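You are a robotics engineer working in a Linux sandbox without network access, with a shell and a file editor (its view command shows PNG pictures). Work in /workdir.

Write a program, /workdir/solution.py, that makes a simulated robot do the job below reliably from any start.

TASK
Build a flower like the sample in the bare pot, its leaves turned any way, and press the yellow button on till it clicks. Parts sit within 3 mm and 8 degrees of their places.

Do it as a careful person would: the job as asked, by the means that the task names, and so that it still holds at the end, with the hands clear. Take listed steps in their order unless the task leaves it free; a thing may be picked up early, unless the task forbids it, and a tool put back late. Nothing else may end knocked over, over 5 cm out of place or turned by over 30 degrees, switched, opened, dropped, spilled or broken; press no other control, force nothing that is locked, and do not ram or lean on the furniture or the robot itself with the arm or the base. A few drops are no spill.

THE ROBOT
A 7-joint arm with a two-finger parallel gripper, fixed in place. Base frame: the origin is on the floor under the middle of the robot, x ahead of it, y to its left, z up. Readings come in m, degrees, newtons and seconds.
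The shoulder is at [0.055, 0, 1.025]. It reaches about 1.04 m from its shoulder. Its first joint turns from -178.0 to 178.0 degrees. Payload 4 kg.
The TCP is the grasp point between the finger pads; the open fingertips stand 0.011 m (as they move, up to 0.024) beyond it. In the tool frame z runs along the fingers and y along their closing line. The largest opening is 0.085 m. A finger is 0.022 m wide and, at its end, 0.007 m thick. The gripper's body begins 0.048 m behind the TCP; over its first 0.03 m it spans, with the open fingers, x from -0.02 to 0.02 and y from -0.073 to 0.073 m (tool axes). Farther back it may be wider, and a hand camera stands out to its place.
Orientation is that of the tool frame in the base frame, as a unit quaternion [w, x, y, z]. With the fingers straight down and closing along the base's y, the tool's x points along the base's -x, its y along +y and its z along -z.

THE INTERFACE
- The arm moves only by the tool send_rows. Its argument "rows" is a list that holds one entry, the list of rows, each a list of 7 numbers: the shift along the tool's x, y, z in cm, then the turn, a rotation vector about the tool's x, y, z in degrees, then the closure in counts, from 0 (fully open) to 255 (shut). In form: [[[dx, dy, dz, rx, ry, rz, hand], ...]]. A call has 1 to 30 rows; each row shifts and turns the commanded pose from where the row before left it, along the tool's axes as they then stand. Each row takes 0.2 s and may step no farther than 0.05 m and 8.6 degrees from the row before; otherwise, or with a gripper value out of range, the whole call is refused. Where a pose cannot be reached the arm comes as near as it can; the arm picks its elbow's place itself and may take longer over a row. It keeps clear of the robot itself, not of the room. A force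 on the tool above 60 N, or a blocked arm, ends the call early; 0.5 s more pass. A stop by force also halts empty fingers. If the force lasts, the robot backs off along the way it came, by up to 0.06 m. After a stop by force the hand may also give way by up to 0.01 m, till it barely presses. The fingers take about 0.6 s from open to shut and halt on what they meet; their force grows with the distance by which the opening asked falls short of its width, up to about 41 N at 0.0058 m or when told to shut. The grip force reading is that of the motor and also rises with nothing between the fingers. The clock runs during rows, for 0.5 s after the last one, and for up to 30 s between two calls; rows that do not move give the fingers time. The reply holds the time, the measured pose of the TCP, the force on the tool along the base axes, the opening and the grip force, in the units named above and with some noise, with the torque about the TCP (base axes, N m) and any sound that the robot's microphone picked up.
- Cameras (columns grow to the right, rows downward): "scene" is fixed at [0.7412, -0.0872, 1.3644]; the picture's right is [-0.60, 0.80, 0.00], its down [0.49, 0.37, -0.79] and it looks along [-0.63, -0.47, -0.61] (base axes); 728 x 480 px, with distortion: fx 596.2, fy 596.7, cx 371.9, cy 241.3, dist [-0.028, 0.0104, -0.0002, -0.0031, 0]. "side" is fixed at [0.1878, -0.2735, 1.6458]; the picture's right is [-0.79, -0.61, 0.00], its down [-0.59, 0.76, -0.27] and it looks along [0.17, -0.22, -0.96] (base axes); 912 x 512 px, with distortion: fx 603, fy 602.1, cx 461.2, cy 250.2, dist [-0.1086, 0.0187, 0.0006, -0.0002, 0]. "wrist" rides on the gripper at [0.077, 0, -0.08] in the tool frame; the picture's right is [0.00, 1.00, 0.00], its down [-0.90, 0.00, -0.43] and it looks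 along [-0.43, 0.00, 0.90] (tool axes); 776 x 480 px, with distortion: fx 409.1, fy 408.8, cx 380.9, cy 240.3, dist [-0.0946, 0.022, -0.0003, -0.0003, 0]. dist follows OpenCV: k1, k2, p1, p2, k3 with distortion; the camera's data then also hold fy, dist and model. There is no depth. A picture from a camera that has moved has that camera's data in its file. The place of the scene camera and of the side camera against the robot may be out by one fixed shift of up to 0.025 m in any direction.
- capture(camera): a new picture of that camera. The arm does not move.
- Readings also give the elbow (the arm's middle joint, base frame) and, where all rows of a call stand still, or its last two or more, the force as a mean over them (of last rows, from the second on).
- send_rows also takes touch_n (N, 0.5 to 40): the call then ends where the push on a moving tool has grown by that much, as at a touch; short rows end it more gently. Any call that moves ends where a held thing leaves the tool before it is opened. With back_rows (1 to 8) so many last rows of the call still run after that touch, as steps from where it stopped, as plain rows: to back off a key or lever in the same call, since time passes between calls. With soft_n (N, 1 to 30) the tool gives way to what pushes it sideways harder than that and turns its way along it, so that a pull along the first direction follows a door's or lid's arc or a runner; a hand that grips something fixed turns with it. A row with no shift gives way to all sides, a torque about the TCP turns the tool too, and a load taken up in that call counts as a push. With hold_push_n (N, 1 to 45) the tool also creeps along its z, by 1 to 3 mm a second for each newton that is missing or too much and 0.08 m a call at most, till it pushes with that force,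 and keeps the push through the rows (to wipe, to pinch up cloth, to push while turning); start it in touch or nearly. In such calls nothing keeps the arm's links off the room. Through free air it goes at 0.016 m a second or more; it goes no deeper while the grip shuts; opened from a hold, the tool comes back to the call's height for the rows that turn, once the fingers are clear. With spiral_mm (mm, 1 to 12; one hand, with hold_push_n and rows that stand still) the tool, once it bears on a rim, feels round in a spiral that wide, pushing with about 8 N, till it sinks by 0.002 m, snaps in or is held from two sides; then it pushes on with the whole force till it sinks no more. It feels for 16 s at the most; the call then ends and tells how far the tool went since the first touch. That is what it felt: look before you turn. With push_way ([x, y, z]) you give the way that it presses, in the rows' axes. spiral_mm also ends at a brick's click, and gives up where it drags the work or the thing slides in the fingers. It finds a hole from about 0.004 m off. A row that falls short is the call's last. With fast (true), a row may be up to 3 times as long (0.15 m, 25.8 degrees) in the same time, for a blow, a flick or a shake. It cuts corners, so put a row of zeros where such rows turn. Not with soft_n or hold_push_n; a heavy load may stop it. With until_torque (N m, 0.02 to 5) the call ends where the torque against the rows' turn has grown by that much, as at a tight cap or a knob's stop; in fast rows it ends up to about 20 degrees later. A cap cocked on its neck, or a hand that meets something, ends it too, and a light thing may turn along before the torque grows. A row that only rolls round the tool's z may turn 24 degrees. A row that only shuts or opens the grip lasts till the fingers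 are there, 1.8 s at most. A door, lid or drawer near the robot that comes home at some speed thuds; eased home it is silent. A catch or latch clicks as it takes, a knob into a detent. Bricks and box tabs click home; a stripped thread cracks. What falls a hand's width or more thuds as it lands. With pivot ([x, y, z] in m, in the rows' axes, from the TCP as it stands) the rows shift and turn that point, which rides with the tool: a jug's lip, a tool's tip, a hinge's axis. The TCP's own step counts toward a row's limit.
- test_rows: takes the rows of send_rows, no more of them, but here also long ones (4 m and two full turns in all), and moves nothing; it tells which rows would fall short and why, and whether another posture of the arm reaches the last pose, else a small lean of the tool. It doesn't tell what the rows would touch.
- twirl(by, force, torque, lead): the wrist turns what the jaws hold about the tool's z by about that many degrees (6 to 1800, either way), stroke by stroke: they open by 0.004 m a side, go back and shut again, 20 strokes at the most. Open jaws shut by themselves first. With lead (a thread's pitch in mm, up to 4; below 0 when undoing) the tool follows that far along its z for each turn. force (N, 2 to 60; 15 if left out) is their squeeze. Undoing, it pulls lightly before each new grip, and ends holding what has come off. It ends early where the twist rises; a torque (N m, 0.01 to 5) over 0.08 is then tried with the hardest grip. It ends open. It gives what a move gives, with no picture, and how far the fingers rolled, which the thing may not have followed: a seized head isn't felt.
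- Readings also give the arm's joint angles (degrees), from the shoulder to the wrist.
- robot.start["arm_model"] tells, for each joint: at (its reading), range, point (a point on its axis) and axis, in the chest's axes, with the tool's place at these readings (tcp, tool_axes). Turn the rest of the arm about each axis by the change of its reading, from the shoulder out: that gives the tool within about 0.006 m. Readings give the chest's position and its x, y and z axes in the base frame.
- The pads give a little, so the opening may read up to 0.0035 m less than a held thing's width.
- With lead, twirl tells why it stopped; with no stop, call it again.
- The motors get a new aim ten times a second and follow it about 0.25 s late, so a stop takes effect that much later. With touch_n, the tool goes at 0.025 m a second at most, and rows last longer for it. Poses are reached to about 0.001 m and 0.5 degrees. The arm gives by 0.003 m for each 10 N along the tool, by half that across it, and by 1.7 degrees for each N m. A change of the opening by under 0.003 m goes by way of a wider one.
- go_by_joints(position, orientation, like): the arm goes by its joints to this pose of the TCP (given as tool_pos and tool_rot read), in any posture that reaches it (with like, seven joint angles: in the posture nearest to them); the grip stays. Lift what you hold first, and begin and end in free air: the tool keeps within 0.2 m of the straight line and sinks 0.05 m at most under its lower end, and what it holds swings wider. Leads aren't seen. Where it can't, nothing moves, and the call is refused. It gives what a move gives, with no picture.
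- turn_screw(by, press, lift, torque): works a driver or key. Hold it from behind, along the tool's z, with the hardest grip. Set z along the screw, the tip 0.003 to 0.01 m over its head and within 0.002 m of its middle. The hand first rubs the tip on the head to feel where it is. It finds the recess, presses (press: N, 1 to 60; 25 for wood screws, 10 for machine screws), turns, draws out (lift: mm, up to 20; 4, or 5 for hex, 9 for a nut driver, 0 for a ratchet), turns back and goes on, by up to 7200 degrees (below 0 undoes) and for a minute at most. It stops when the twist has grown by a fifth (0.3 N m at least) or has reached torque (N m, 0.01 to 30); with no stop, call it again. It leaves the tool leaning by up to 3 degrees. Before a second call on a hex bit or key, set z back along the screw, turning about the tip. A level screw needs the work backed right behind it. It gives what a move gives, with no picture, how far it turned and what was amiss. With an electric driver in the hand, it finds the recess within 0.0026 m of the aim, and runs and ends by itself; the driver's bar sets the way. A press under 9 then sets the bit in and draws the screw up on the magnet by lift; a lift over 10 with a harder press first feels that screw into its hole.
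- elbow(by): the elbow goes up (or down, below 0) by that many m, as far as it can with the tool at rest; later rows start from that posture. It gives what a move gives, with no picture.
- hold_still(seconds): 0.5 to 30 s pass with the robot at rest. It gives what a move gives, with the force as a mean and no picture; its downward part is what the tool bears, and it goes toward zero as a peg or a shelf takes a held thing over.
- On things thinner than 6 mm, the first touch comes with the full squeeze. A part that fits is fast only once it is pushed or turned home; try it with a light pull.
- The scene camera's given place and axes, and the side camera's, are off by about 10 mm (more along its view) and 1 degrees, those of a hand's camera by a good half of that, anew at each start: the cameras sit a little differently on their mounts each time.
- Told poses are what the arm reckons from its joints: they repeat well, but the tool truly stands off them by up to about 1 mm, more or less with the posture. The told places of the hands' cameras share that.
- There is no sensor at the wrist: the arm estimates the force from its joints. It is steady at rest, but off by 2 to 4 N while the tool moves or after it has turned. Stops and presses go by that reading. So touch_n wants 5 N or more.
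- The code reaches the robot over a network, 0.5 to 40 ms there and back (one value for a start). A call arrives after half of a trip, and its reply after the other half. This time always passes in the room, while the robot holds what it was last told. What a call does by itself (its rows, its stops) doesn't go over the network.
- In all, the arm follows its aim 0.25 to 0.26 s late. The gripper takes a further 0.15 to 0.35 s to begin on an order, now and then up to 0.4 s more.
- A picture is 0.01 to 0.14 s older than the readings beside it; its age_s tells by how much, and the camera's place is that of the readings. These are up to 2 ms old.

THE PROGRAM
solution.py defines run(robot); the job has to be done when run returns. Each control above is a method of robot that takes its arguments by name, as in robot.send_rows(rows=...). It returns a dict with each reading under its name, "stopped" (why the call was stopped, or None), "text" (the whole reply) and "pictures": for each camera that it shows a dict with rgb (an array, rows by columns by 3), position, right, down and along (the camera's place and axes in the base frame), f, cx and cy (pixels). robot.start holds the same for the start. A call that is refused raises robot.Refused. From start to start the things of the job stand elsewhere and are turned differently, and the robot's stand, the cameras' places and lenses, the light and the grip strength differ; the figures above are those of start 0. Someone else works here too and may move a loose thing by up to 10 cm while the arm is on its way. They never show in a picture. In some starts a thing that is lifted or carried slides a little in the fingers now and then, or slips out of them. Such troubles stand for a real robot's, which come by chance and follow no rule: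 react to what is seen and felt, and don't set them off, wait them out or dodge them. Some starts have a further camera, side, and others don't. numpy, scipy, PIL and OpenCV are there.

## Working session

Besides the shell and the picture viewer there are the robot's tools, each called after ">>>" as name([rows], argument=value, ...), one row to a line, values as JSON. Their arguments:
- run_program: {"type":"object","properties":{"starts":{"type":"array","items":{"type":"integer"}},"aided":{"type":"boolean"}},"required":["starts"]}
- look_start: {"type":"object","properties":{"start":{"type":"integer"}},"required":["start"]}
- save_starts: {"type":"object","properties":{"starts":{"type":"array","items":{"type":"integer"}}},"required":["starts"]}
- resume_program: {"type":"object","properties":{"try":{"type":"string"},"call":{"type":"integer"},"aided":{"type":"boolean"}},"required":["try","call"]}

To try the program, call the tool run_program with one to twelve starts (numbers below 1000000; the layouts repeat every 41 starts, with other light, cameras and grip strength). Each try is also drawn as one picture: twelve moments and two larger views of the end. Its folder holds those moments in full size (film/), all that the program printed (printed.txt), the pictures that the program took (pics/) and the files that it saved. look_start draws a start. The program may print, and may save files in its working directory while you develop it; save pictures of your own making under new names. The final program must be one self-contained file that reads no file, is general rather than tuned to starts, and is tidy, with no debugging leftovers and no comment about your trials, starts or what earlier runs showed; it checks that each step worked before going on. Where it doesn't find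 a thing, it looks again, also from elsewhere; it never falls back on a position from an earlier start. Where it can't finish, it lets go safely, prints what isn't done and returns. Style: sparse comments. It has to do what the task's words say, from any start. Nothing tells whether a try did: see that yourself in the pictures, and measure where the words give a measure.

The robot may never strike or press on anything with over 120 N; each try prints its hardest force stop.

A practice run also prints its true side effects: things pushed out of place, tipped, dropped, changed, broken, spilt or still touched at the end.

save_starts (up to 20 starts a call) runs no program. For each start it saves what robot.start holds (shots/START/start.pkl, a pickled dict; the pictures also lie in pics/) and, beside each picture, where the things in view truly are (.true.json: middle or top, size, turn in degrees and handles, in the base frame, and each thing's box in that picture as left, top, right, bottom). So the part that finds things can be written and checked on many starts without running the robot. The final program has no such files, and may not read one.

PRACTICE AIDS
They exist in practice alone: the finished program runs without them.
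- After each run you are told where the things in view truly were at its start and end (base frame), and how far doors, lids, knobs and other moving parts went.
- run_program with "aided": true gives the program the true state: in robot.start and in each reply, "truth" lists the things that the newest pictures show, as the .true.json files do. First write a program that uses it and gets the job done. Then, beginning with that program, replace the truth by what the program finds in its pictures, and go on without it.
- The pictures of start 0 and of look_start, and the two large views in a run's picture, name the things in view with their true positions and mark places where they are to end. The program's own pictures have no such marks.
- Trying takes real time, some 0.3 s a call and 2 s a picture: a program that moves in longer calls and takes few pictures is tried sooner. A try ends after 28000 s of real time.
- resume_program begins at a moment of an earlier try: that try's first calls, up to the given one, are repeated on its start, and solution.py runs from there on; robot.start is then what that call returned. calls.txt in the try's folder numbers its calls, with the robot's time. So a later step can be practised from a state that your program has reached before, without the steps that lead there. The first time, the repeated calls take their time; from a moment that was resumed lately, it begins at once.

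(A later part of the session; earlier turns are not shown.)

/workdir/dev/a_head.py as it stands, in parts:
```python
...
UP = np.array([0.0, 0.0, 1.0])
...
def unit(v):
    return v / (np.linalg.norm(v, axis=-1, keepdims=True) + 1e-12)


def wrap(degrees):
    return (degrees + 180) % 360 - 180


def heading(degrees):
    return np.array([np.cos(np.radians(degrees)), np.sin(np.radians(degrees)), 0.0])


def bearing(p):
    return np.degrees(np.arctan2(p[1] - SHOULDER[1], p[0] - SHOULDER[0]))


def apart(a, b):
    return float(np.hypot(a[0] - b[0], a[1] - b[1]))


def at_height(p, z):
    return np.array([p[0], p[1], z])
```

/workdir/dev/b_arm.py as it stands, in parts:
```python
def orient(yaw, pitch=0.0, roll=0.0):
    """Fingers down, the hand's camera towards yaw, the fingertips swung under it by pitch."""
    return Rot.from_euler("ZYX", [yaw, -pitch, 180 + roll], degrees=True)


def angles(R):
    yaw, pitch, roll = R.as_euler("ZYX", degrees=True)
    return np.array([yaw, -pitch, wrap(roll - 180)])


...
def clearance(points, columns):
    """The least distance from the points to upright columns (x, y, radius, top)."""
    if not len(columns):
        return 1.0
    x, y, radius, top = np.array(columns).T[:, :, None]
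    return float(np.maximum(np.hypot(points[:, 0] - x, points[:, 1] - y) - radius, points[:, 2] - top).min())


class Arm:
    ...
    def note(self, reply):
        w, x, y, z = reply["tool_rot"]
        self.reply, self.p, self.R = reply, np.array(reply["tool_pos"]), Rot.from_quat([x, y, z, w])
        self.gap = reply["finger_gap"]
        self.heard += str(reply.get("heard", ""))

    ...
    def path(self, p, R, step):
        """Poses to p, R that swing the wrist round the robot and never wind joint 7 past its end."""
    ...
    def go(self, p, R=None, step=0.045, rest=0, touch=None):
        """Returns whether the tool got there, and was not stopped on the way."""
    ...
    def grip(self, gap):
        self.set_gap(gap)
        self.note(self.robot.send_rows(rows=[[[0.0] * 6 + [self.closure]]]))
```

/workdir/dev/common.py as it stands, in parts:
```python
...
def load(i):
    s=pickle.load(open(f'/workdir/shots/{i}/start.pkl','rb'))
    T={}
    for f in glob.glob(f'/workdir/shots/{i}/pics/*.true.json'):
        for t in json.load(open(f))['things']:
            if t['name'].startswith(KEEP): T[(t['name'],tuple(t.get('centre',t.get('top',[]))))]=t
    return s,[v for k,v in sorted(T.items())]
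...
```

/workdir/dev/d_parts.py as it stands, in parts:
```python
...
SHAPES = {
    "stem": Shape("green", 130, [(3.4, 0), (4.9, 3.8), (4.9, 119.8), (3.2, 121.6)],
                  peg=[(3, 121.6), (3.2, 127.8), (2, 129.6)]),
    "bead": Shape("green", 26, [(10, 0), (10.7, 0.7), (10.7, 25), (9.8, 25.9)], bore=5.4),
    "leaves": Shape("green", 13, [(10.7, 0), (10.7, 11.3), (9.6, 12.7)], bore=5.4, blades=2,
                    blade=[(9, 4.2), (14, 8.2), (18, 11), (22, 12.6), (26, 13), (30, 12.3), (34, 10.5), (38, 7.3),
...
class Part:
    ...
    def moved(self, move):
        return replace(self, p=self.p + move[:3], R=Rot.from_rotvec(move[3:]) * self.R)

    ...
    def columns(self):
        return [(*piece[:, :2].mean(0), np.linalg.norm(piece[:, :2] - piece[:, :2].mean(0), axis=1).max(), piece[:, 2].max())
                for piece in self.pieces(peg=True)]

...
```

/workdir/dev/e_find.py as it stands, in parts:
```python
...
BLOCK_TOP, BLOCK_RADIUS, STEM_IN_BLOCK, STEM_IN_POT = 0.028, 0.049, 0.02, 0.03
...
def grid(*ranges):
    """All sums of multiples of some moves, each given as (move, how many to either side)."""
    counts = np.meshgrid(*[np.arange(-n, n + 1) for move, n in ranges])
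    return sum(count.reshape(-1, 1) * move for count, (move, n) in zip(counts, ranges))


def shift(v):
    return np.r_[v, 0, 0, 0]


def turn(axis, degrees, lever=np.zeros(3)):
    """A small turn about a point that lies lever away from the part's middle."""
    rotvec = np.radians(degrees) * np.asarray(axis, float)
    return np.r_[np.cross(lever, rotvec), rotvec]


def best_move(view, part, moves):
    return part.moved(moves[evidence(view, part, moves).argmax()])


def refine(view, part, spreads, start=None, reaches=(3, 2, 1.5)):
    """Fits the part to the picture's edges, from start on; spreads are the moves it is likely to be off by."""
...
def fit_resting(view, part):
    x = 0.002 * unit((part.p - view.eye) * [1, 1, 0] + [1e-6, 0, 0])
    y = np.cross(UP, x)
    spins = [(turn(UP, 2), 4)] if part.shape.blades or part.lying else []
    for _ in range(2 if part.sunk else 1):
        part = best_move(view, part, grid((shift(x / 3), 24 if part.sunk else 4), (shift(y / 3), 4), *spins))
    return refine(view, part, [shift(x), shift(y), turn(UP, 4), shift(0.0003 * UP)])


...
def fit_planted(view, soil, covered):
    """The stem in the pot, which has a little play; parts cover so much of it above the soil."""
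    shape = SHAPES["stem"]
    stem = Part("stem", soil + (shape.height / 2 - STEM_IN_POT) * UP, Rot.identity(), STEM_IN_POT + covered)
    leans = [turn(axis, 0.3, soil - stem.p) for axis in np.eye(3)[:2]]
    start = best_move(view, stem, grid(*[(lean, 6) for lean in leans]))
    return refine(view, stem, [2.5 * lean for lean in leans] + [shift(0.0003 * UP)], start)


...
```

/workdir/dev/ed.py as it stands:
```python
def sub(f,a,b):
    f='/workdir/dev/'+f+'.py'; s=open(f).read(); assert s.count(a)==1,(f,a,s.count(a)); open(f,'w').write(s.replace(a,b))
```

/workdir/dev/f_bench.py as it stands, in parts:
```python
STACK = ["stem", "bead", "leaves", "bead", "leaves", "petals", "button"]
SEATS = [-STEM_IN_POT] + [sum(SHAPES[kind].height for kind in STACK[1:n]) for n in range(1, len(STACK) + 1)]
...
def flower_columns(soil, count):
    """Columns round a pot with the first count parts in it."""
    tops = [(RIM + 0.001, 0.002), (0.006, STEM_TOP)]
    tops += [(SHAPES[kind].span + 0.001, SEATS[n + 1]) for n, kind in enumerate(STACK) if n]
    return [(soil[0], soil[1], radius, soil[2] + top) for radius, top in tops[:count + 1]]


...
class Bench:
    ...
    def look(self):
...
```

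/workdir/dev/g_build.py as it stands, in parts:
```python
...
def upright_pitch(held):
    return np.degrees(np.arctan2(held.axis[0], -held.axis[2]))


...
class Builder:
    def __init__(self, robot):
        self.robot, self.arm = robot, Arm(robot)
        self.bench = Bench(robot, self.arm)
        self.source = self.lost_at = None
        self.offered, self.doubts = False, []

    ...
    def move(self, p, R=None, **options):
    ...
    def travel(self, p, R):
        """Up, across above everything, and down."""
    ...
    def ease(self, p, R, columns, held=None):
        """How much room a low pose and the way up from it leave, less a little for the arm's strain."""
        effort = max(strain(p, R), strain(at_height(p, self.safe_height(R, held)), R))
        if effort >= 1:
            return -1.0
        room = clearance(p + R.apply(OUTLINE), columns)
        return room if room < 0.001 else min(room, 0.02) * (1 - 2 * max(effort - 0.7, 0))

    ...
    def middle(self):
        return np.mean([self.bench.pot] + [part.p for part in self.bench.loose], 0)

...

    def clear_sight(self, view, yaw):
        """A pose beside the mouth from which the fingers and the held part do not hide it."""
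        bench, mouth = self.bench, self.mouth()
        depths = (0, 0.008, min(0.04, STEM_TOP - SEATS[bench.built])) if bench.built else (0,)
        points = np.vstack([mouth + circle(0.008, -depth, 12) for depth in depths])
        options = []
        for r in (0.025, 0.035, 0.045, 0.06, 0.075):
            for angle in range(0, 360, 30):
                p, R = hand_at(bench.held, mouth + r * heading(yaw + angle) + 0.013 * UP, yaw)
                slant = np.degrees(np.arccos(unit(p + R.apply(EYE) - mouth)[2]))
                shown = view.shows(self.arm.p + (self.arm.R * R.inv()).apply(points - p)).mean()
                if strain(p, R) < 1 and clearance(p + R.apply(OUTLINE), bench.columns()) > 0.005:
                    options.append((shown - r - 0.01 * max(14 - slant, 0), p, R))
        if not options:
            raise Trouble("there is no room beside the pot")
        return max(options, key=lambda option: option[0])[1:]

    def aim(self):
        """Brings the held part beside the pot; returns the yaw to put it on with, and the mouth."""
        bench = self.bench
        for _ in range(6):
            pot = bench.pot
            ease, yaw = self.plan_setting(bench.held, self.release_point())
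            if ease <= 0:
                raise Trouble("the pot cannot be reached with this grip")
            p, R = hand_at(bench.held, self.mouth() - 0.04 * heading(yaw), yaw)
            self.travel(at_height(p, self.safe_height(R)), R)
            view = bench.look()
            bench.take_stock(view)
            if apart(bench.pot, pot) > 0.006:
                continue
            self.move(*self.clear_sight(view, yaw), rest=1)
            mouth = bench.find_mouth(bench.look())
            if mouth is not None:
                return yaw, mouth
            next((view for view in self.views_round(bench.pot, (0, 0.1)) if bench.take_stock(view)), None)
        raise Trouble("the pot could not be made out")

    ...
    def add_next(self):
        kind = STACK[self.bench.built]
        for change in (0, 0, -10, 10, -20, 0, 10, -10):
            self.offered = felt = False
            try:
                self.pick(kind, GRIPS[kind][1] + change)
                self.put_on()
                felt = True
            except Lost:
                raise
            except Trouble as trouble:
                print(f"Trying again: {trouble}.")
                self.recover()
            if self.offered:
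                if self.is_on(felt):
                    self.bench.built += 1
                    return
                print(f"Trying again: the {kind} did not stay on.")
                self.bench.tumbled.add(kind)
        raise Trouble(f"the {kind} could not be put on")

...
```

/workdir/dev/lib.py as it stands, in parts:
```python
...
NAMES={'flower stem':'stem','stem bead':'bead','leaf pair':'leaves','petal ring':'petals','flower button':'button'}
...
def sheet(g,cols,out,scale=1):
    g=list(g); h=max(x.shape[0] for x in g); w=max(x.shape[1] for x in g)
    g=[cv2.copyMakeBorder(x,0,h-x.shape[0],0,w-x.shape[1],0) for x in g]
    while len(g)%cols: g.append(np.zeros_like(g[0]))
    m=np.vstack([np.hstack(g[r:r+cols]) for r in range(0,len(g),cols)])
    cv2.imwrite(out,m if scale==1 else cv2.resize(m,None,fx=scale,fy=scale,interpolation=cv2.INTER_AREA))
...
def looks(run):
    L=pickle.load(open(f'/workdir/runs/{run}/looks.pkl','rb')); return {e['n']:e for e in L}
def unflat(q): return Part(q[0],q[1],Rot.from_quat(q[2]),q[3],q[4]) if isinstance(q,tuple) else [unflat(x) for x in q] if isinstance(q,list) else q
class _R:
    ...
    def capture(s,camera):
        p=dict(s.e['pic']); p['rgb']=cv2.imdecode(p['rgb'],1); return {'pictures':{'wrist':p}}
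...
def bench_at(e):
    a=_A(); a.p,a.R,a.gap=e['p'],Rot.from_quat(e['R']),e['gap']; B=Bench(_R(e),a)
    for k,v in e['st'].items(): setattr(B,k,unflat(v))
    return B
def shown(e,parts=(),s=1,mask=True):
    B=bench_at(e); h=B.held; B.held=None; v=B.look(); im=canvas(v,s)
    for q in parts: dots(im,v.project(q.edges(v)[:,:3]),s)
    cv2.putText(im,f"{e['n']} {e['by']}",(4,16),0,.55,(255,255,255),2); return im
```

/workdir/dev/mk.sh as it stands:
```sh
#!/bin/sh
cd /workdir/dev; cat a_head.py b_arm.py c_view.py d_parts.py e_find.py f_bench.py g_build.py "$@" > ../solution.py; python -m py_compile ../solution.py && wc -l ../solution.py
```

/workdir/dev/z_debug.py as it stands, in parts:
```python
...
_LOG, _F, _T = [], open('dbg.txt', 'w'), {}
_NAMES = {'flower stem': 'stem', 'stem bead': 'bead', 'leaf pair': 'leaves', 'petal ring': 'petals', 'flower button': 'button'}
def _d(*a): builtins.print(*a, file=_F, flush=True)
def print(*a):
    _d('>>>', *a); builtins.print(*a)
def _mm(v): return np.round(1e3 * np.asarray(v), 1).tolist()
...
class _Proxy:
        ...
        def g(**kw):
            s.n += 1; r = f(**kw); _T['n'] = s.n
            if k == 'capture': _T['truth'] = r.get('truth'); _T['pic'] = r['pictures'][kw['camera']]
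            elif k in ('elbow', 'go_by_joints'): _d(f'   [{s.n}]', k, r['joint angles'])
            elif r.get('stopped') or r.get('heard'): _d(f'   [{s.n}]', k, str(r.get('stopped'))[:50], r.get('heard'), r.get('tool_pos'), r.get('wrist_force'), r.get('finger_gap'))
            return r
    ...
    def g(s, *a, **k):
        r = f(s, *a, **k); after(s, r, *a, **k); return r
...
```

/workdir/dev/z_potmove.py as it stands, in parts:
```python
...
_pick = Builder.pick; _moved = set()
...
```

View /workdir/view/a.png

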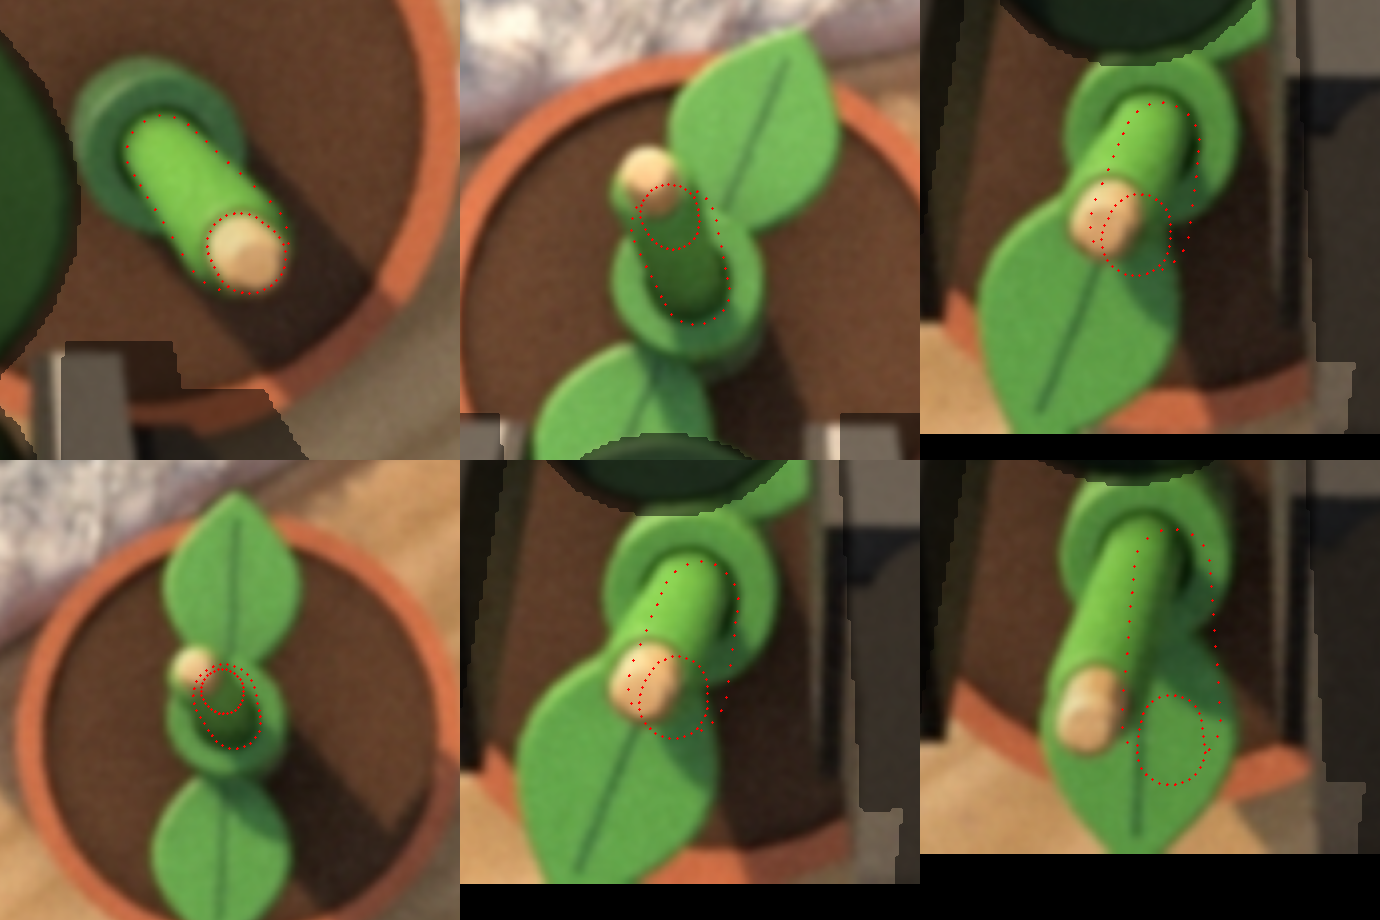

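```bash
cd /workdir; sed -n 86,99p runs/023_start26/calls.txt | cut -c1-260; cat > /tmp/a.py <<'E'
exec(open('/workdir/dev/lib.py').read())
L=looks('023_start26'); g=[]
for n in sorted(L):
    if 85<n<102:
        e=L[n]; print(n,e['by'],np.round(e['p'],4),np.round(angles(Rot.from_quat(e['R'])),1),[(t['name'][:11],t['centre'],t['tilt'],t['yaw']) for t in e['truth'] if 'centre' in t and apart(t['centre'],[.729,.141])<.06])
        if n in (88,91,97): g.append(shown(e))
sheet(g,2,'/workdir/view/a.png',.9)
E
python /tmp/a.py; python - <<'E'
import glob,pickle,collections,numpy as np
C=collections.Counter()
for r in sorted(glob.glob('/workdir/runs/0[12][0-9]_*/looks.pkl')):
    if int(r.split('/')[3][:3])<14: continue
    L=pickle.load(open(r,'rb')); seq=[]
    for e in L:
        if e['by']=='is_on' and e['truth']:
            s=[t for t in e['truth'] if t['name']=='flower stem' and 'centre' in t]
            if s: seq.append(s[0]['tilt']); C[e['st']['built'],s[0]['tilt']]+=1
    if max(seq,default=0)>1: print(r.split('/')[3],seq)
print(sorted(C.items()))
E
```

```text
86 118.8 s capture
87 120.8 s send_rows
88 120.8 s capture
89 122.1 s send_rows
90 123.0 s send_rows
91 123.1 s capture
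92 124.6 s send_rows
93 126.5 s send_rows
94 127.6 s send_rows
95 128.6 s send_rows
96 129.6 s send_rows
97 129.7 s capture
98 132.8 s send_rows
99 132.8 s capture
016_start12 [0, 0, 1, 2]
016_start16 [0, 0, 1, 1, 1, 2, 2]
017_start2 [0, 0, 1, 1, 2, 2, 1]
017_start24 [0, 1, 1, 1, 1, 2, 1]
018_start31 [0, 0, 1, 2, 1, 2, 1]
022_start31 [0, 0, 2, 1, 0, 0, 0]
022_start37 [0, 0, 3, 0, 0, 0, 0]
022_start38 [0, 0, 2, 1, 1, 1, 0]
023_start26 [0, 0, 3]
023_start3 [0, 0, 3, 1, 0, 0, 0]
[((0, 0), 49), ((1, 0), 43), ((1, 1), 6), ((2, 0), 26), ((2, 1), 18), ((2, 2), 2), ((2, 3), 3), ((3, 0), 26), ((3, 1), 19), ((3, 2), 2), ((4, 0), 25), ((4, 1), 20), ((4, 2), 1), ((5, 0), 27), ((5, 1), 15), ((5, 2), 4), ((6, 0), 34), ((6, 1), 8), ((6, 2), 1)]Traceback (most recent call last):
  File "/tmp/a.py", line 5, in <module>
    e=L[n]; print(n,e['by'],np.round(e['p'],4),np.round(angles(Rot.from_quat(e['R'])),1),[(t['name'][:11],t['centre'],t['tilt'],t['yaw']) for t in e['truth'] if 'centre' in t and apart(t['centre'],[.729,.141])<.06])
                                                                                                                      ~^^^^^^^^
KeyError: 'tilt'
```

View /workdir/view/a.png

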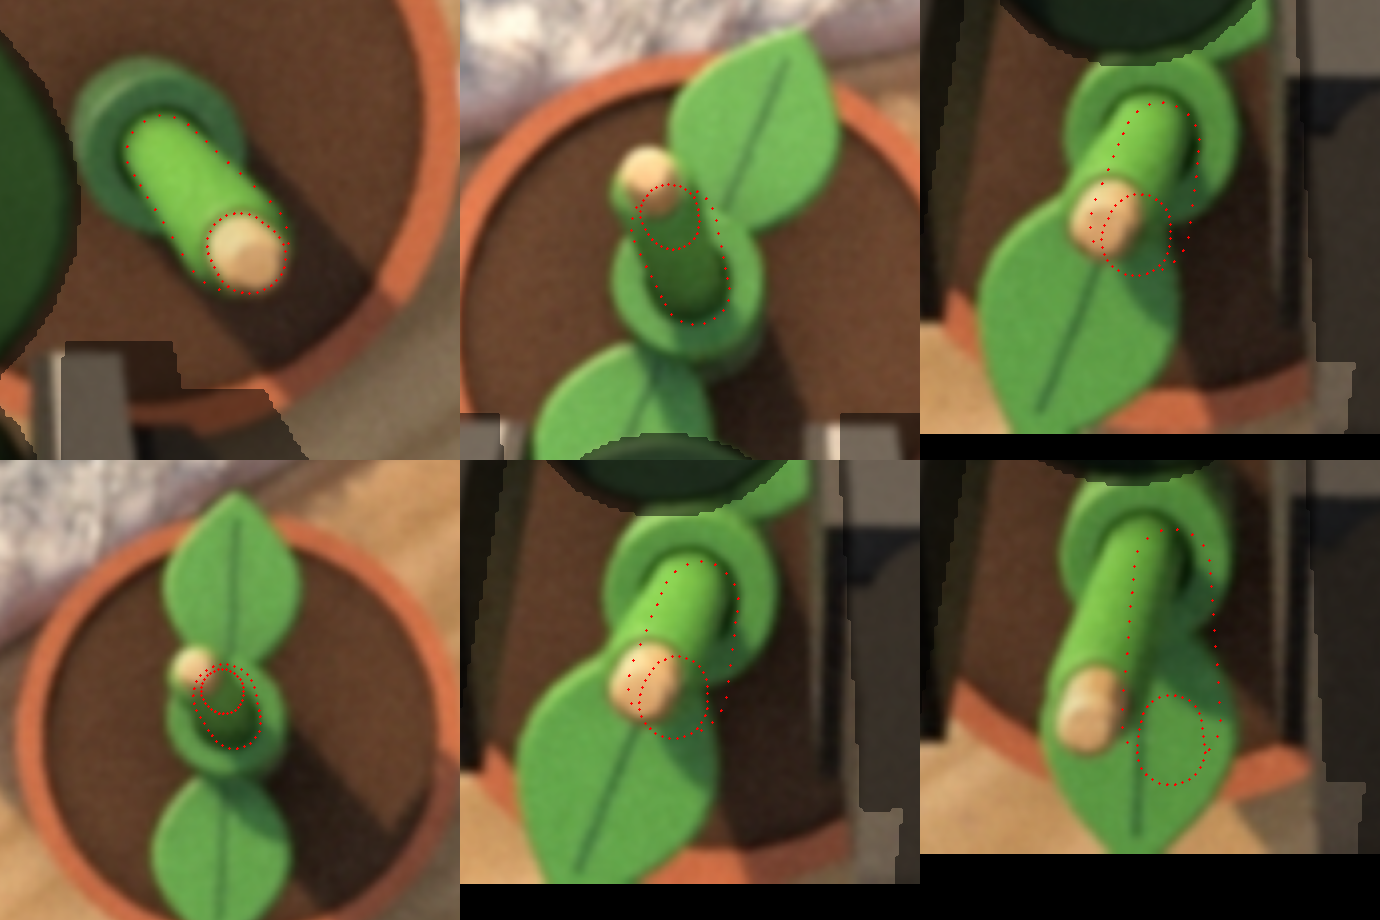

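```bash
cd /workdir; cat > /tmp/a.py <<'E'
exec(open('/workdir/dev/lib.py').read())
g=[]
for r in sorted(glob.glob('/workdir/runs/02[23]_*')):
    L=looks(os.path.basename(r)); N=sorted(L)
    h=[n for n in N if L[n]['by']=='hover' and L[n]['st']['built']==2][-1]; o=[n for n in N if n>h][0]
    e=L[h]; held=unflat(e['st']['held']); R=Rot.from_quat(e['R'])
    def tr(e):
        pot=[t for t in e['truth'] if t['name']=='flower pot'][0]['centre']
        return {t['name']:(np.round(1e3*(np.array(t['centre'])-pot)).tolist(),t.get('tilt'),t['yaw']) for t in e['truth'] if 'centre' in t and apart(t['centre'],pot)<.02 and t['name'] in NAMES}
    a,b=tr(e),tr(L[o]); yaw=angles(R)[0]
    print(os.path.basename(r),'hand',np.round(angles(R)[:2]),'leaf-hand',round(wrap(2*(a['leaf pair'][2]-yaw))/2),'foot',np.round(1e3*held.foot,1),'| before',a['flower stem'][:2],a['leaf pair'],'| after',b['flower stem'][:2],b['leaf pair'],b['stem bead'][:2])
    if b['flower stem'][1]>1: g+= [shown(e)[140:,200:580],shown(L[o])[140:,200:580]]
sheet(g,4,'/workdir/view/a.png',1)
E
python /tmp/a.py
```

```text
022_start30 hand [4. 0.] leaf-hand -84 foot [ 1.   0.8 29.3] | before ([-1.0, 0.0, 63.0], 0) ([-2.0, 0.0, 140.0], 0, -80.0) | after ([1.0, 0.0, 63.0], 1) ([1.0, 0.0, 60.0], 0, -78.0) ([0.0, 0.0, 41.0], 0)
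022_start31 hand [ 9. 20.] leaf-hand -1 foot [-7.3  0.2 27. ] | before ([0.0, 0.0, 63.0], 0) ([-1.0, -1.0, 139.0], 0, -172.0) | after ([0.0, -2.0, 63.0], 2) ([0.0, -2.0, 60.0], 0, -172.0) ([-1.0, -1.0, 41.0], 0)
022_start33 hand [-4. 20.] leaf-hand 0 foot [-7.5  0.4 26. ] | before ([-1.0, 0.0, 63.0], 0) ([-1.0, -1.0, 140.0], 1, -4.0) | after ([1.0, -1.0, 63.0], 1) ([1.0, -1.0, 60.0], 0, -4.0) ([0.0, 0.0, 41.0], 0)
022_start35 hand [-44.   0.] leaf-hand 0 foot [ 0.2 -0.3 24.8] | before ([-1.0, 1.0, 63.0], 0) ([0.0, 1.0, 140.0], 0, 136.0) | after ([-1.0, 1.0, 63.0], 0) ([-1.0, 1.0, 60.0], 0, 136.0) ([0.0, 1.0, 41.0], 0)
022_start36 hand [ 8. 10.] leaf-hand 0 foot [-4.5  0.6 26.1] | before ([0.0, 0.0, 63.0], 0) ([0.0, -1.0, 140.0], 0, 8.0) | after ([0.0, 0.0, 63.0], 0) ([0.0, -1.0, 60.0], 0, 8.0) ([0.0, -1.0, 41.0], 0)
022_start37 hand [48. 20.] leaf-hand -1 foot [-7.5  0.4 26.4] | before ([0.0, 0.0, 63.0], 0) ([0.0, 0.0, 140.0], 0, 47.0) | after ([0.0, -2.0, 63.0], 3) ([0.0, -2.0, 60.0], 0, 46.0) ([0.0, -1.0, 41.0], 0)
022_start38 hand [-48.  10.] leaf-hand 0 foot [-5.6  0.2 26.4] | before ([0.0, 0.0, 63.0], 0) ([0.0, 0.0, 141.0], 0, 132.0) | after ([-1.0, 1.0, 63.0], 2) ([-1.0, 1.0, 60.0], 0, 132.0) ([-1.0, 1.0, 41.0], 0)
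022_start39 hand [18. 10.] leaf-hand 0 foot [-4.  -0.4 24. ] | before ([0.0, 0.0, 63.0], 0) ([0.0, 0.0, 138.0], 1, 18.0) | after ([0.0, 0.0, 63.0], 0) ([1.0, 1.0, 60.0], 0, 19.0) ([0.0, 0.0, 41.0], 0)
022_start40 hand [ 7. 20.] leaf-hand -25 foot [-7.1 -0.6 29. ] | before ([-1.0, -1.0, 63.0], 0) ([-2.0, -1.0, 139.0], 0, 162.0) | after ([-1.0, -1.0, 63.0], 0) ([-1.0, -1.0, 60.0], 0, 161.0) ([0.0, 0.0, 41.0], 0)
022_start43 hand [15. 10.] leaf-hand 0 foot [-5.1  0.3 26.4] | before ([0.0, 0.0, 63.0], 0) ([0.0, 1.0, 139.0], 1, 15.0) | after ([0.0, 1.0, 63.0], 0) ([1.0, 1.0, 60.0], 0, 15.0) ([0.0, 1.0, 41.0], 0)
023_start10 hand [-36.  20.] leaf-hand -1 foot [-7.3  0.3 26.6] | before ([0.0, 1.0, 63.0], 0) ([-1.0, 1.0, 139.0], 0, -37.0) | after ([0.0, 1.0, 63.0], 0) ([-1.0, 1.0, 60.0], 0, -36.0) ([0.0, 1.0, 41.0], 0)
023_start17 hand [-43.   0.] leaf-hand 0 foot [-1.5  0.5 25.2] | before ([0.0, 0.0, 63.0], 0) ([0.0, 1.0, 140.0], 1, -43.0) | after ([0.0, 0.0, 63.0], 0) ([0.0, 0.0, 60.0], 0, -42.0) ([-1.0, 0.0, 41.0], 0)
023_start26 hand [12. 19.] leaf-hand 0 foot [-6.1 -0.2 24.2] | before ([0.0, 0.0, 63.0], 0) ([-1.0, 0.0, 139.0], 1, 12.0) | after ([0.0, 2.0, 63.0], 3) ([0.0, 2.0, 60.0], 0, 10.0) ([0.0, 1.0, 41.0], 0)
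023_start3 hand [ 6. 20.] leaf-hand 1 foot [-7.1 -0.3 26.3] | before ([-1.0, 0.0, 63.0], 0) ([-1.0, 1.0, 139.0], 1, 7.0) | after ([-1.0, -2.0, 63.0], 3) ([-1.0, -2.0, 60.0], 0, 6.0) ([0.0, -1.0, 41.0], 0)
```

View /workdir/view/a.png

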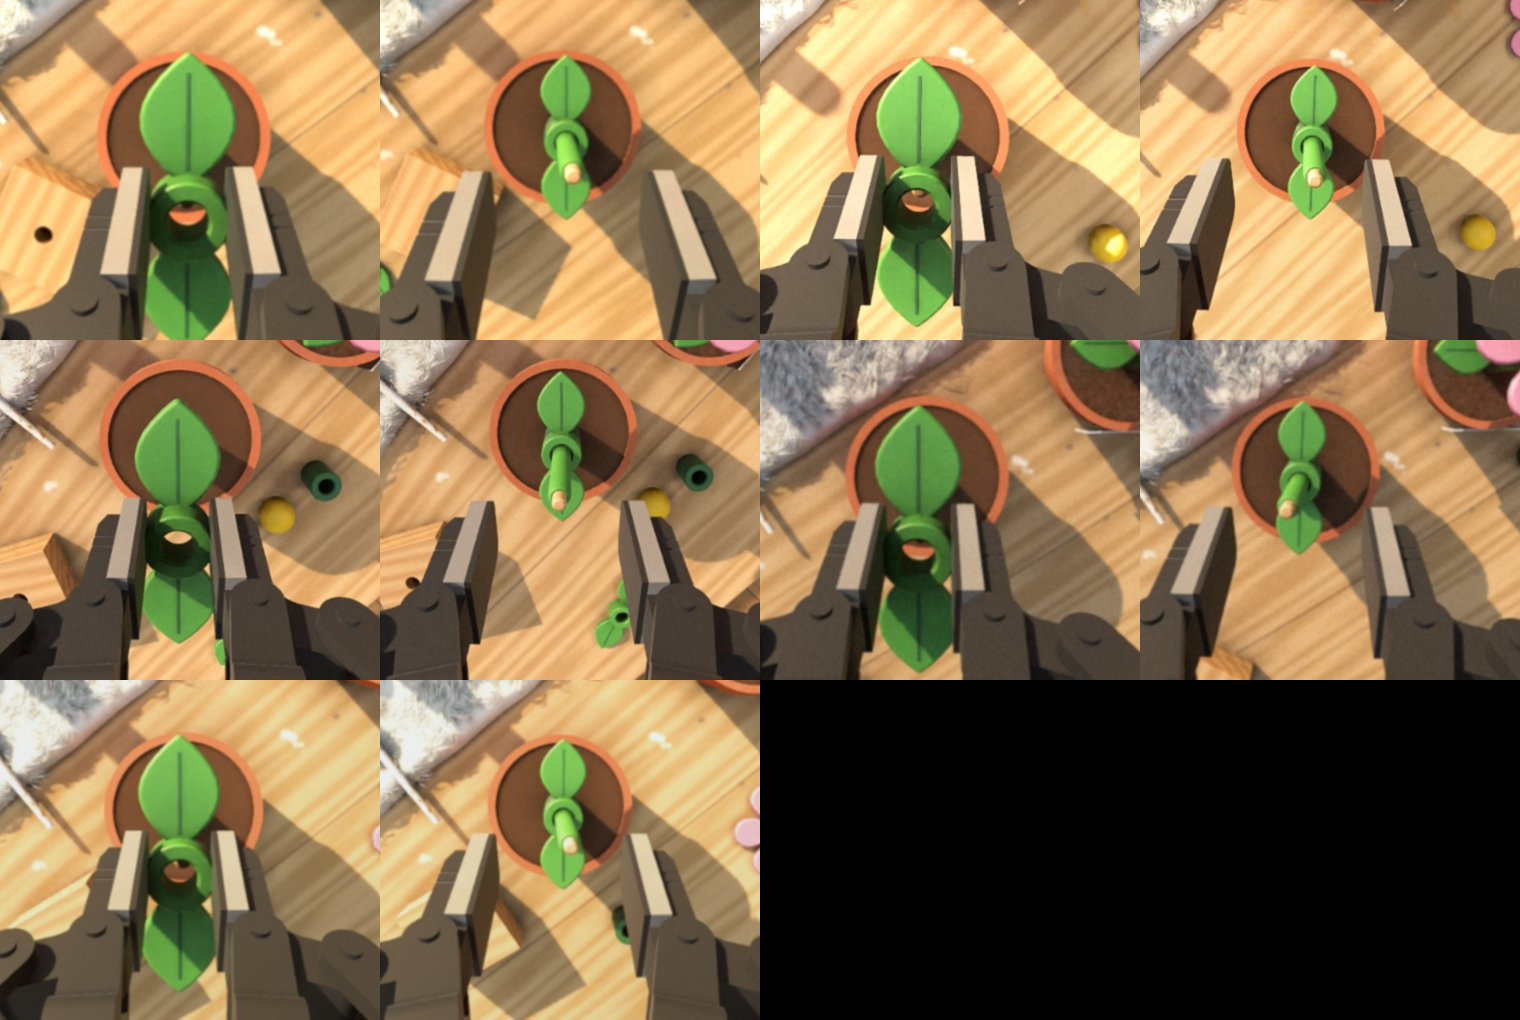

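```bash
cd /workdir; cat > /tmp/a.py <<'E'
exec(open('/workdir/dev/lib.py').read())
def fit2(view, soil, covered, depth, n, step):
    shape = SHAPES["stem"]
    stem = Part("stem", soil + (shape.height / 2 - STEM_IN_POT) * UP, Rot.identity(), STEM_IN_POT + covered)
    leans = [turn(axis, step, soil - depth*UP - stem.p) for axis in np.eye(3)[:2]]
    start = best_move(view, stem, grid(*[(lean, n) for lean in leans]))
    return refine(view, stem, [1.5/step * lean for lean in leans] + [shift(0.0003 * UP)], start)
rows=[]
for r in sorted(glob.glob('/workdir/runs/02[23]_*')):
    L=looks(os.path.basename(r)); N=sorted(L)
    for a,b in zip(N,N[1:]):
        e=L[b]
        if e['by']=='aim' and L[a]['by']=='aim' and e['st']['built'] and e['p'][2]<L[a]['p'][2]-.01 and b<170:
            B=bench_at(e); v=B.look(); soil=B.hole if apart(B.hole,B.pot)<.004 else B.pot
            tl=[t['tilt'] for t in e['truth'] if t['name']=='flower stem']
            F=[fit_planted(v,soil,SEATS[B.built])]+[fit2(v,soil,SEATS[B.built],d,13,.3) for d in (0,.012)]
            tips=[1e3*(s.p+s.axis*.065-soil)[:2] for s in F]
            rows.append([s.score for s in F])
            if max(np.linalg.norm(t-tips[0]) for t in tips)>.4 or min(rows[-1])<.7: print(os.path.basename(r),b,B.built,tl,np.round(rows[-1],2),*np.round(tips,1))
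print(len(rows),np.mean(rows,0),np.min(rows,0))
E
python /tmp/a.py
```

```text
022_start36 169 6 [0] [1.03 1.03 1.03] [0.1 0.2] [0.2 0.2] [0.6 0.2]
022_start37 106 3 [3] [0.7  0.83 0.83] [ 1.7 -2.5] [ 0.1 -6.3] [ 0.1 -6.2]
022_start37 118 3 [2] [0.74 0.86 0.86] [-0.  -3.7] [-0.3 -5.5] [-0.4 -5.4]
022_start38 103 3 [2] [0.89 0.91 0.91] [-1.6  3.5] [-2.2  3.8] [-2.2  3.8]
023_start17 89 2 [0] [0.14 0.21 0.21] [-1.2 -3.5] [ 4. -6.] [ 3.7 -6.1]
023_start26 111 3 [3] [0.33 0.92 0.93] [1.3 2.2] [1.2 5.8] [1.2 5.8]
023_start26 118 3 [3] [0.37 0.92 0.93] [1.  2.4] [0.9 5.8] [0.9 5.7]
023_start26 125 3 [3] [0.36 0.91 0.93] [1.2 2.5] [0.9 5.9] [0.9 5.7]
023_start26 133 3 [3] [0.38 0.91 0.93] [1.3 2.7] [1.  5.9] [1.1 5.8]
023_start26 141 3 [3] [0.36 0.9  0.92] [1.4 2.6] [0.9 5.9] [0.9 5.8]
023_start26 165 3 [3] [0.37 0.9  0.91] [ 1.  -2.3] [1.  6.2] [1.  6.2]
023_start3 104 3 [3] [0.59 0.94 0.94] [-0.8 -1.2] [-1.  -5.5] [-1.  -5.5]
023_start3 115 3 [2] [0.82 0.92 0.93] [ 0.2 -3.5] [ 0.1 -4.8] [ 0.1 -4.7]
76 [0.88870854 0.94214499 0.94512929] [0.14153351 0.20628818 0.20868792]
```

```bash
cd /workdir; grep -n -B6 -A14 "\[89\] mouth" runs/023_start17/dbg.txt | cut -c1-150
cat > /tmp/e.py <<'E'
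exec(open('/workdir/dev/ed.py').read())
sub('e_find','''    """The stem in the pot, which has a little play; parts cover so much of it above the soil."""''','''    """The stem in the pot, where it may lean by some degrees; parts cover so much of it above the soil."""''')
sub('e_find','''    leans = [turn(axis, 0.3, soil - stem.p) for axis in np.eye(3)[:2]]
    start = best_move(view, stem, grid(*[(lean, 6) for lean in leans]))
    return refine(view, stem, [2.5 * lean for lean in leans] + [shift(0.0003 * UP)], start)''','''    leans = [turn(axis, 0.3, soil - 0.012 * UP - stem.p) for axis in np.eye(3)[:2]]
    start = best_move(view, stem, grid(*[(lean, 15) for lean in leans]))
    return refine(view, stem, [5 * lean for lean in leans] + [shift(0.0003 * UP)], start)''')
sub('g_build','''    def clear_sight(self, view, yaw):
        """A pose beside the mouth from which the fingers and the held part do not hide it."""''','''    def clear_sight(self, view, yaw):
        """A pose beside the mouth from which the fingers and the held part do not hide it, and that has not failed."""''')
sub('g_build','''                    options.append((shown - r - 0.01 * max(14 - slant, 0), p, R))''','''                    failures = sum(apart(p, other) < 0.025 for other in self.poor_sights)
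                    options.append((shown - r - 0.01 * max(14 - slant, 0) - 0.3 * failures, p, R))''')
sub('g_build','''                return yaw, mouth
''','''                return yaw, mouth
            self.poor_sights.append(self.arm.p)
''')
sub('g_build','''        self.offered, self.doubts = False, []''','''        self.offered, self.doubts, self.poor_sights = False, [], []''')
sub('g_build','''        kind = STACK[self.bench.built]
        for change''','''        kind, self.poor_sights = STACK[self.bench.built], []
        for change''')
E
python /tmp/e.py
```

```text
46-  [81] lower off [-0.3, -0.2, 0.2] F [1.1, -0.4, 0.9]
47-  [82] shut 0.0208 36.6
48-POTMOVE 2 [44.8, -39.9, 0.0]
49-   [85] elbow [-7.4, 7.6, 28.9, 114.2, -4.3, 59.3, -72.7]
50-  [87] held 0.90 foot [-1.2, 0.6, 25.3] pitch 0.3  err [-0.3, -0.6, 0.0] tilt 0
51-  [89] held 0.85 foot [-1.0, 0.4, 25.5] pitch 0.3  err [-0.0, -0.7, 0.3] tilt 0
52:  [89] mouth False
53-  [92] held 0.93 foot [-1.1, 0.7, 25.1] pitch 0.3  err [-0.2, -0.2, 0.2] tilt 25
54-  [94] held 0.89 foot [-1.4, 0.6, 25.3] pitch 0.1  err [-0.4, -0.3, 0.5] tilt 27
55-  [97] held 0.93 foot [-1.2, 0.6, 25.2] pitch 0.4  err [-0.8, -0.6, -0.0] tilt 0
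56-  [99] held 0.93 foot [-1.5, 0.5, 25.2] pitch 0.4  err [-1.1, -1.0, 0.0] tilt 0
57-  [99] mouth ([-1.2, 1.0, 100.1], 'err [-0.4, -1.2, 0.3] tilt 0')
58-  [102] held 0.89 foot [-1.0, 0.5, 25.3] pitch 0.3  err [-0.9, -0.9, -0.1] tilt 1
59-  [102] hover off [0.3, 0.7, 0.2]
60-  [103] lower off [0.0, 0.6, -0.2] F [0.7, 0.9, 0.3]
61-  [104] lower off [0.2, 0.7, -0.2] F [-0.4, 0.0, -1.2]
62-  [108] score_next leaves 0.83
63-  [112] confirm bead 0.83 at [265.2, -203.5, 773.2] moved 0.4  err [0.2, -1.5, 0.2] tilt 0
64-  [114] confirm bead 0.88 at [264.8, -203.1, 773.3] moved 0.6  err [-0.2, -1.1, 0.3] tilt 0
65-[114] == bead grasp [-44.  -0.   0.] r 0.29 J [-30.4, 20.4, 18.4, 133.0, -13.3, 28.3, 15.3]
66-  [115] lower off [-0.3, -0.2, -0.4] F [-0.1, 2.3, -1.2]
```

```bash
cd /workdir; grep -B2 "slipped" runs/01[0-7]_*/dbg.txt | cut -c1-200 | head -50
cat > /tmp/e.py <<'E'
exec(open('/workdir/dev/ed.py').read())
sub('e_find','''    for _ in range(2 if part.sunk else 1):
        part = best_move(view, part, grid((shift(x / 3), 24 if part.sunk else 4), (shift(y / 3), 4), *spins))
    return refine(view, part, [shift(x), shift(y), turn(UP, 4), shift(0.0003 * UP)])''','''    ways = [part]
    if part.lying and part.shape.peg:
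        ways.append(part.moved(turn(UP, 180) - shift(0.007 * part.axis)))
    for _ in range(2 if part.sunk else 1):
        moves = grid((shift(x / 3), 24 if part.sunk else 4), (shift(y / 3), 4), *spins)
        ways = [best_move(view, way, moves) for way in ways]
    ways = [refine(view, way, [shift(x), shift(y), turn(UP, 4), shift(0.0003 * UP)]) for way in ways]
    return max(ways, key=lambda way: way.score)''')
E
python /tmp/e.py
cat > dev/z_lie.py <<'E'

import random
_rnd = random.Random(str(time.time()))
_done = set(); _pick = Builder.pick
def _p(s, *a):
    _pick(s, *a); b, arm = s.bench, s.arm
    kind = b.held.kind
    if kind not in _KINDS or kind in _done or s.source.lying: return
    _done.add(kind)
    cols = b.columns() + flower_columns(b.pot, b.built); opts = []
    for _ in range(300):
        foot = at_height(s.source.p + _rnd.uniform(0, .12) * heading(_rnd.uniform(0, 360)), b.table)
        yaw = bearing(foot) + _rnd.uniform(-100, 100); R = orient(yaw, upright_pitch(b.held) - (55 if kind == 'bead' else 25))
        foot = foot + (.016 if kind == 'bead' else .004) * UP; p = foot - R.apply(b.held.foot)
        ax = unit(R.apply(b.held.axis) * [1, 1, 0])
        room = clearance(np.array([foot + t * ax for t in np.linspace(0, b.held.shape.height + .01, 9)]), cols)
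        if s.ease(p, R, cols) > .004 and apart(foot + ax * b.held.shape.height, s.middle()) < .2: opts.append((min(room, .03), _rnd.random(), p, R))
    if not opts: return
    _, _, p, R = max(opts)
    s.travel(p, R); arm.grip(.04); arm.note(s.robot.hold_still(seconds=2)); arm.go(arm.goal_p + .1 * UP); arm.grip(0)
    _d('DROP', kind); _T['drop'] = kind, arm.p
    s.move(arm.goal_p + .01 * UP)
Builder.pick = _p
_rec = Builder.recover
def _r(s):
    _rec(s)
    if _T.get('drop'):
        kind, p = _T.pop('drop'); s.robot.capture(camera='scene')
        _d('LANDED', [(t['name'], _mm(t['centre']), t.get('tilt'), t.get('yaw')) for t in _T['truth'] if _NAMES.get(t['name']) == kind and 'centre' in t])
Builder.recover = _r
_KINDS = ('stem', 'bead')
E
dev/mk.sh z_debug.py z_lie.py
```

```text
runs/014_start9/dbg.txt-[123] == petals grasp [-56.  10.   0.] r 0.58
runs/014_start9/dbg.txt-  [124] lower off [0.0, -0.3, 0.2] F [-0.7, -2.3, 1.5]
runs/014_start9/dbg.txt:>>> Trying again: the petals slipped out of the fingers.
--
runs/014_start9/dbg.txt-  [137] lower off [-0.1, 0.4, 0.4] F [-1.0, 0.9, 0.5]
runs/014_start9/dbg.txt-   [140] send_rows stopped in row 4: the held thing left the tool; the commanded pose is now the measured one None [-0.6, 0.7, 0.8] 0.0
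runs/014_start9/dbg.txt:>>> Trying again: the petals slipped out of the fingers.
--
runs/017_start24/dbg.txt-  [123] lower off [-0.5, 0.5, 0.3] F [1.0, -4.1, -0.5]
runs/017_start24/dbg.txt-  [124] shut 0.0272 20.5
runs/017_start24/dbg.txt:>>> Trying again: the petals slipped out of the fingers.
1435 ../solution.py
```

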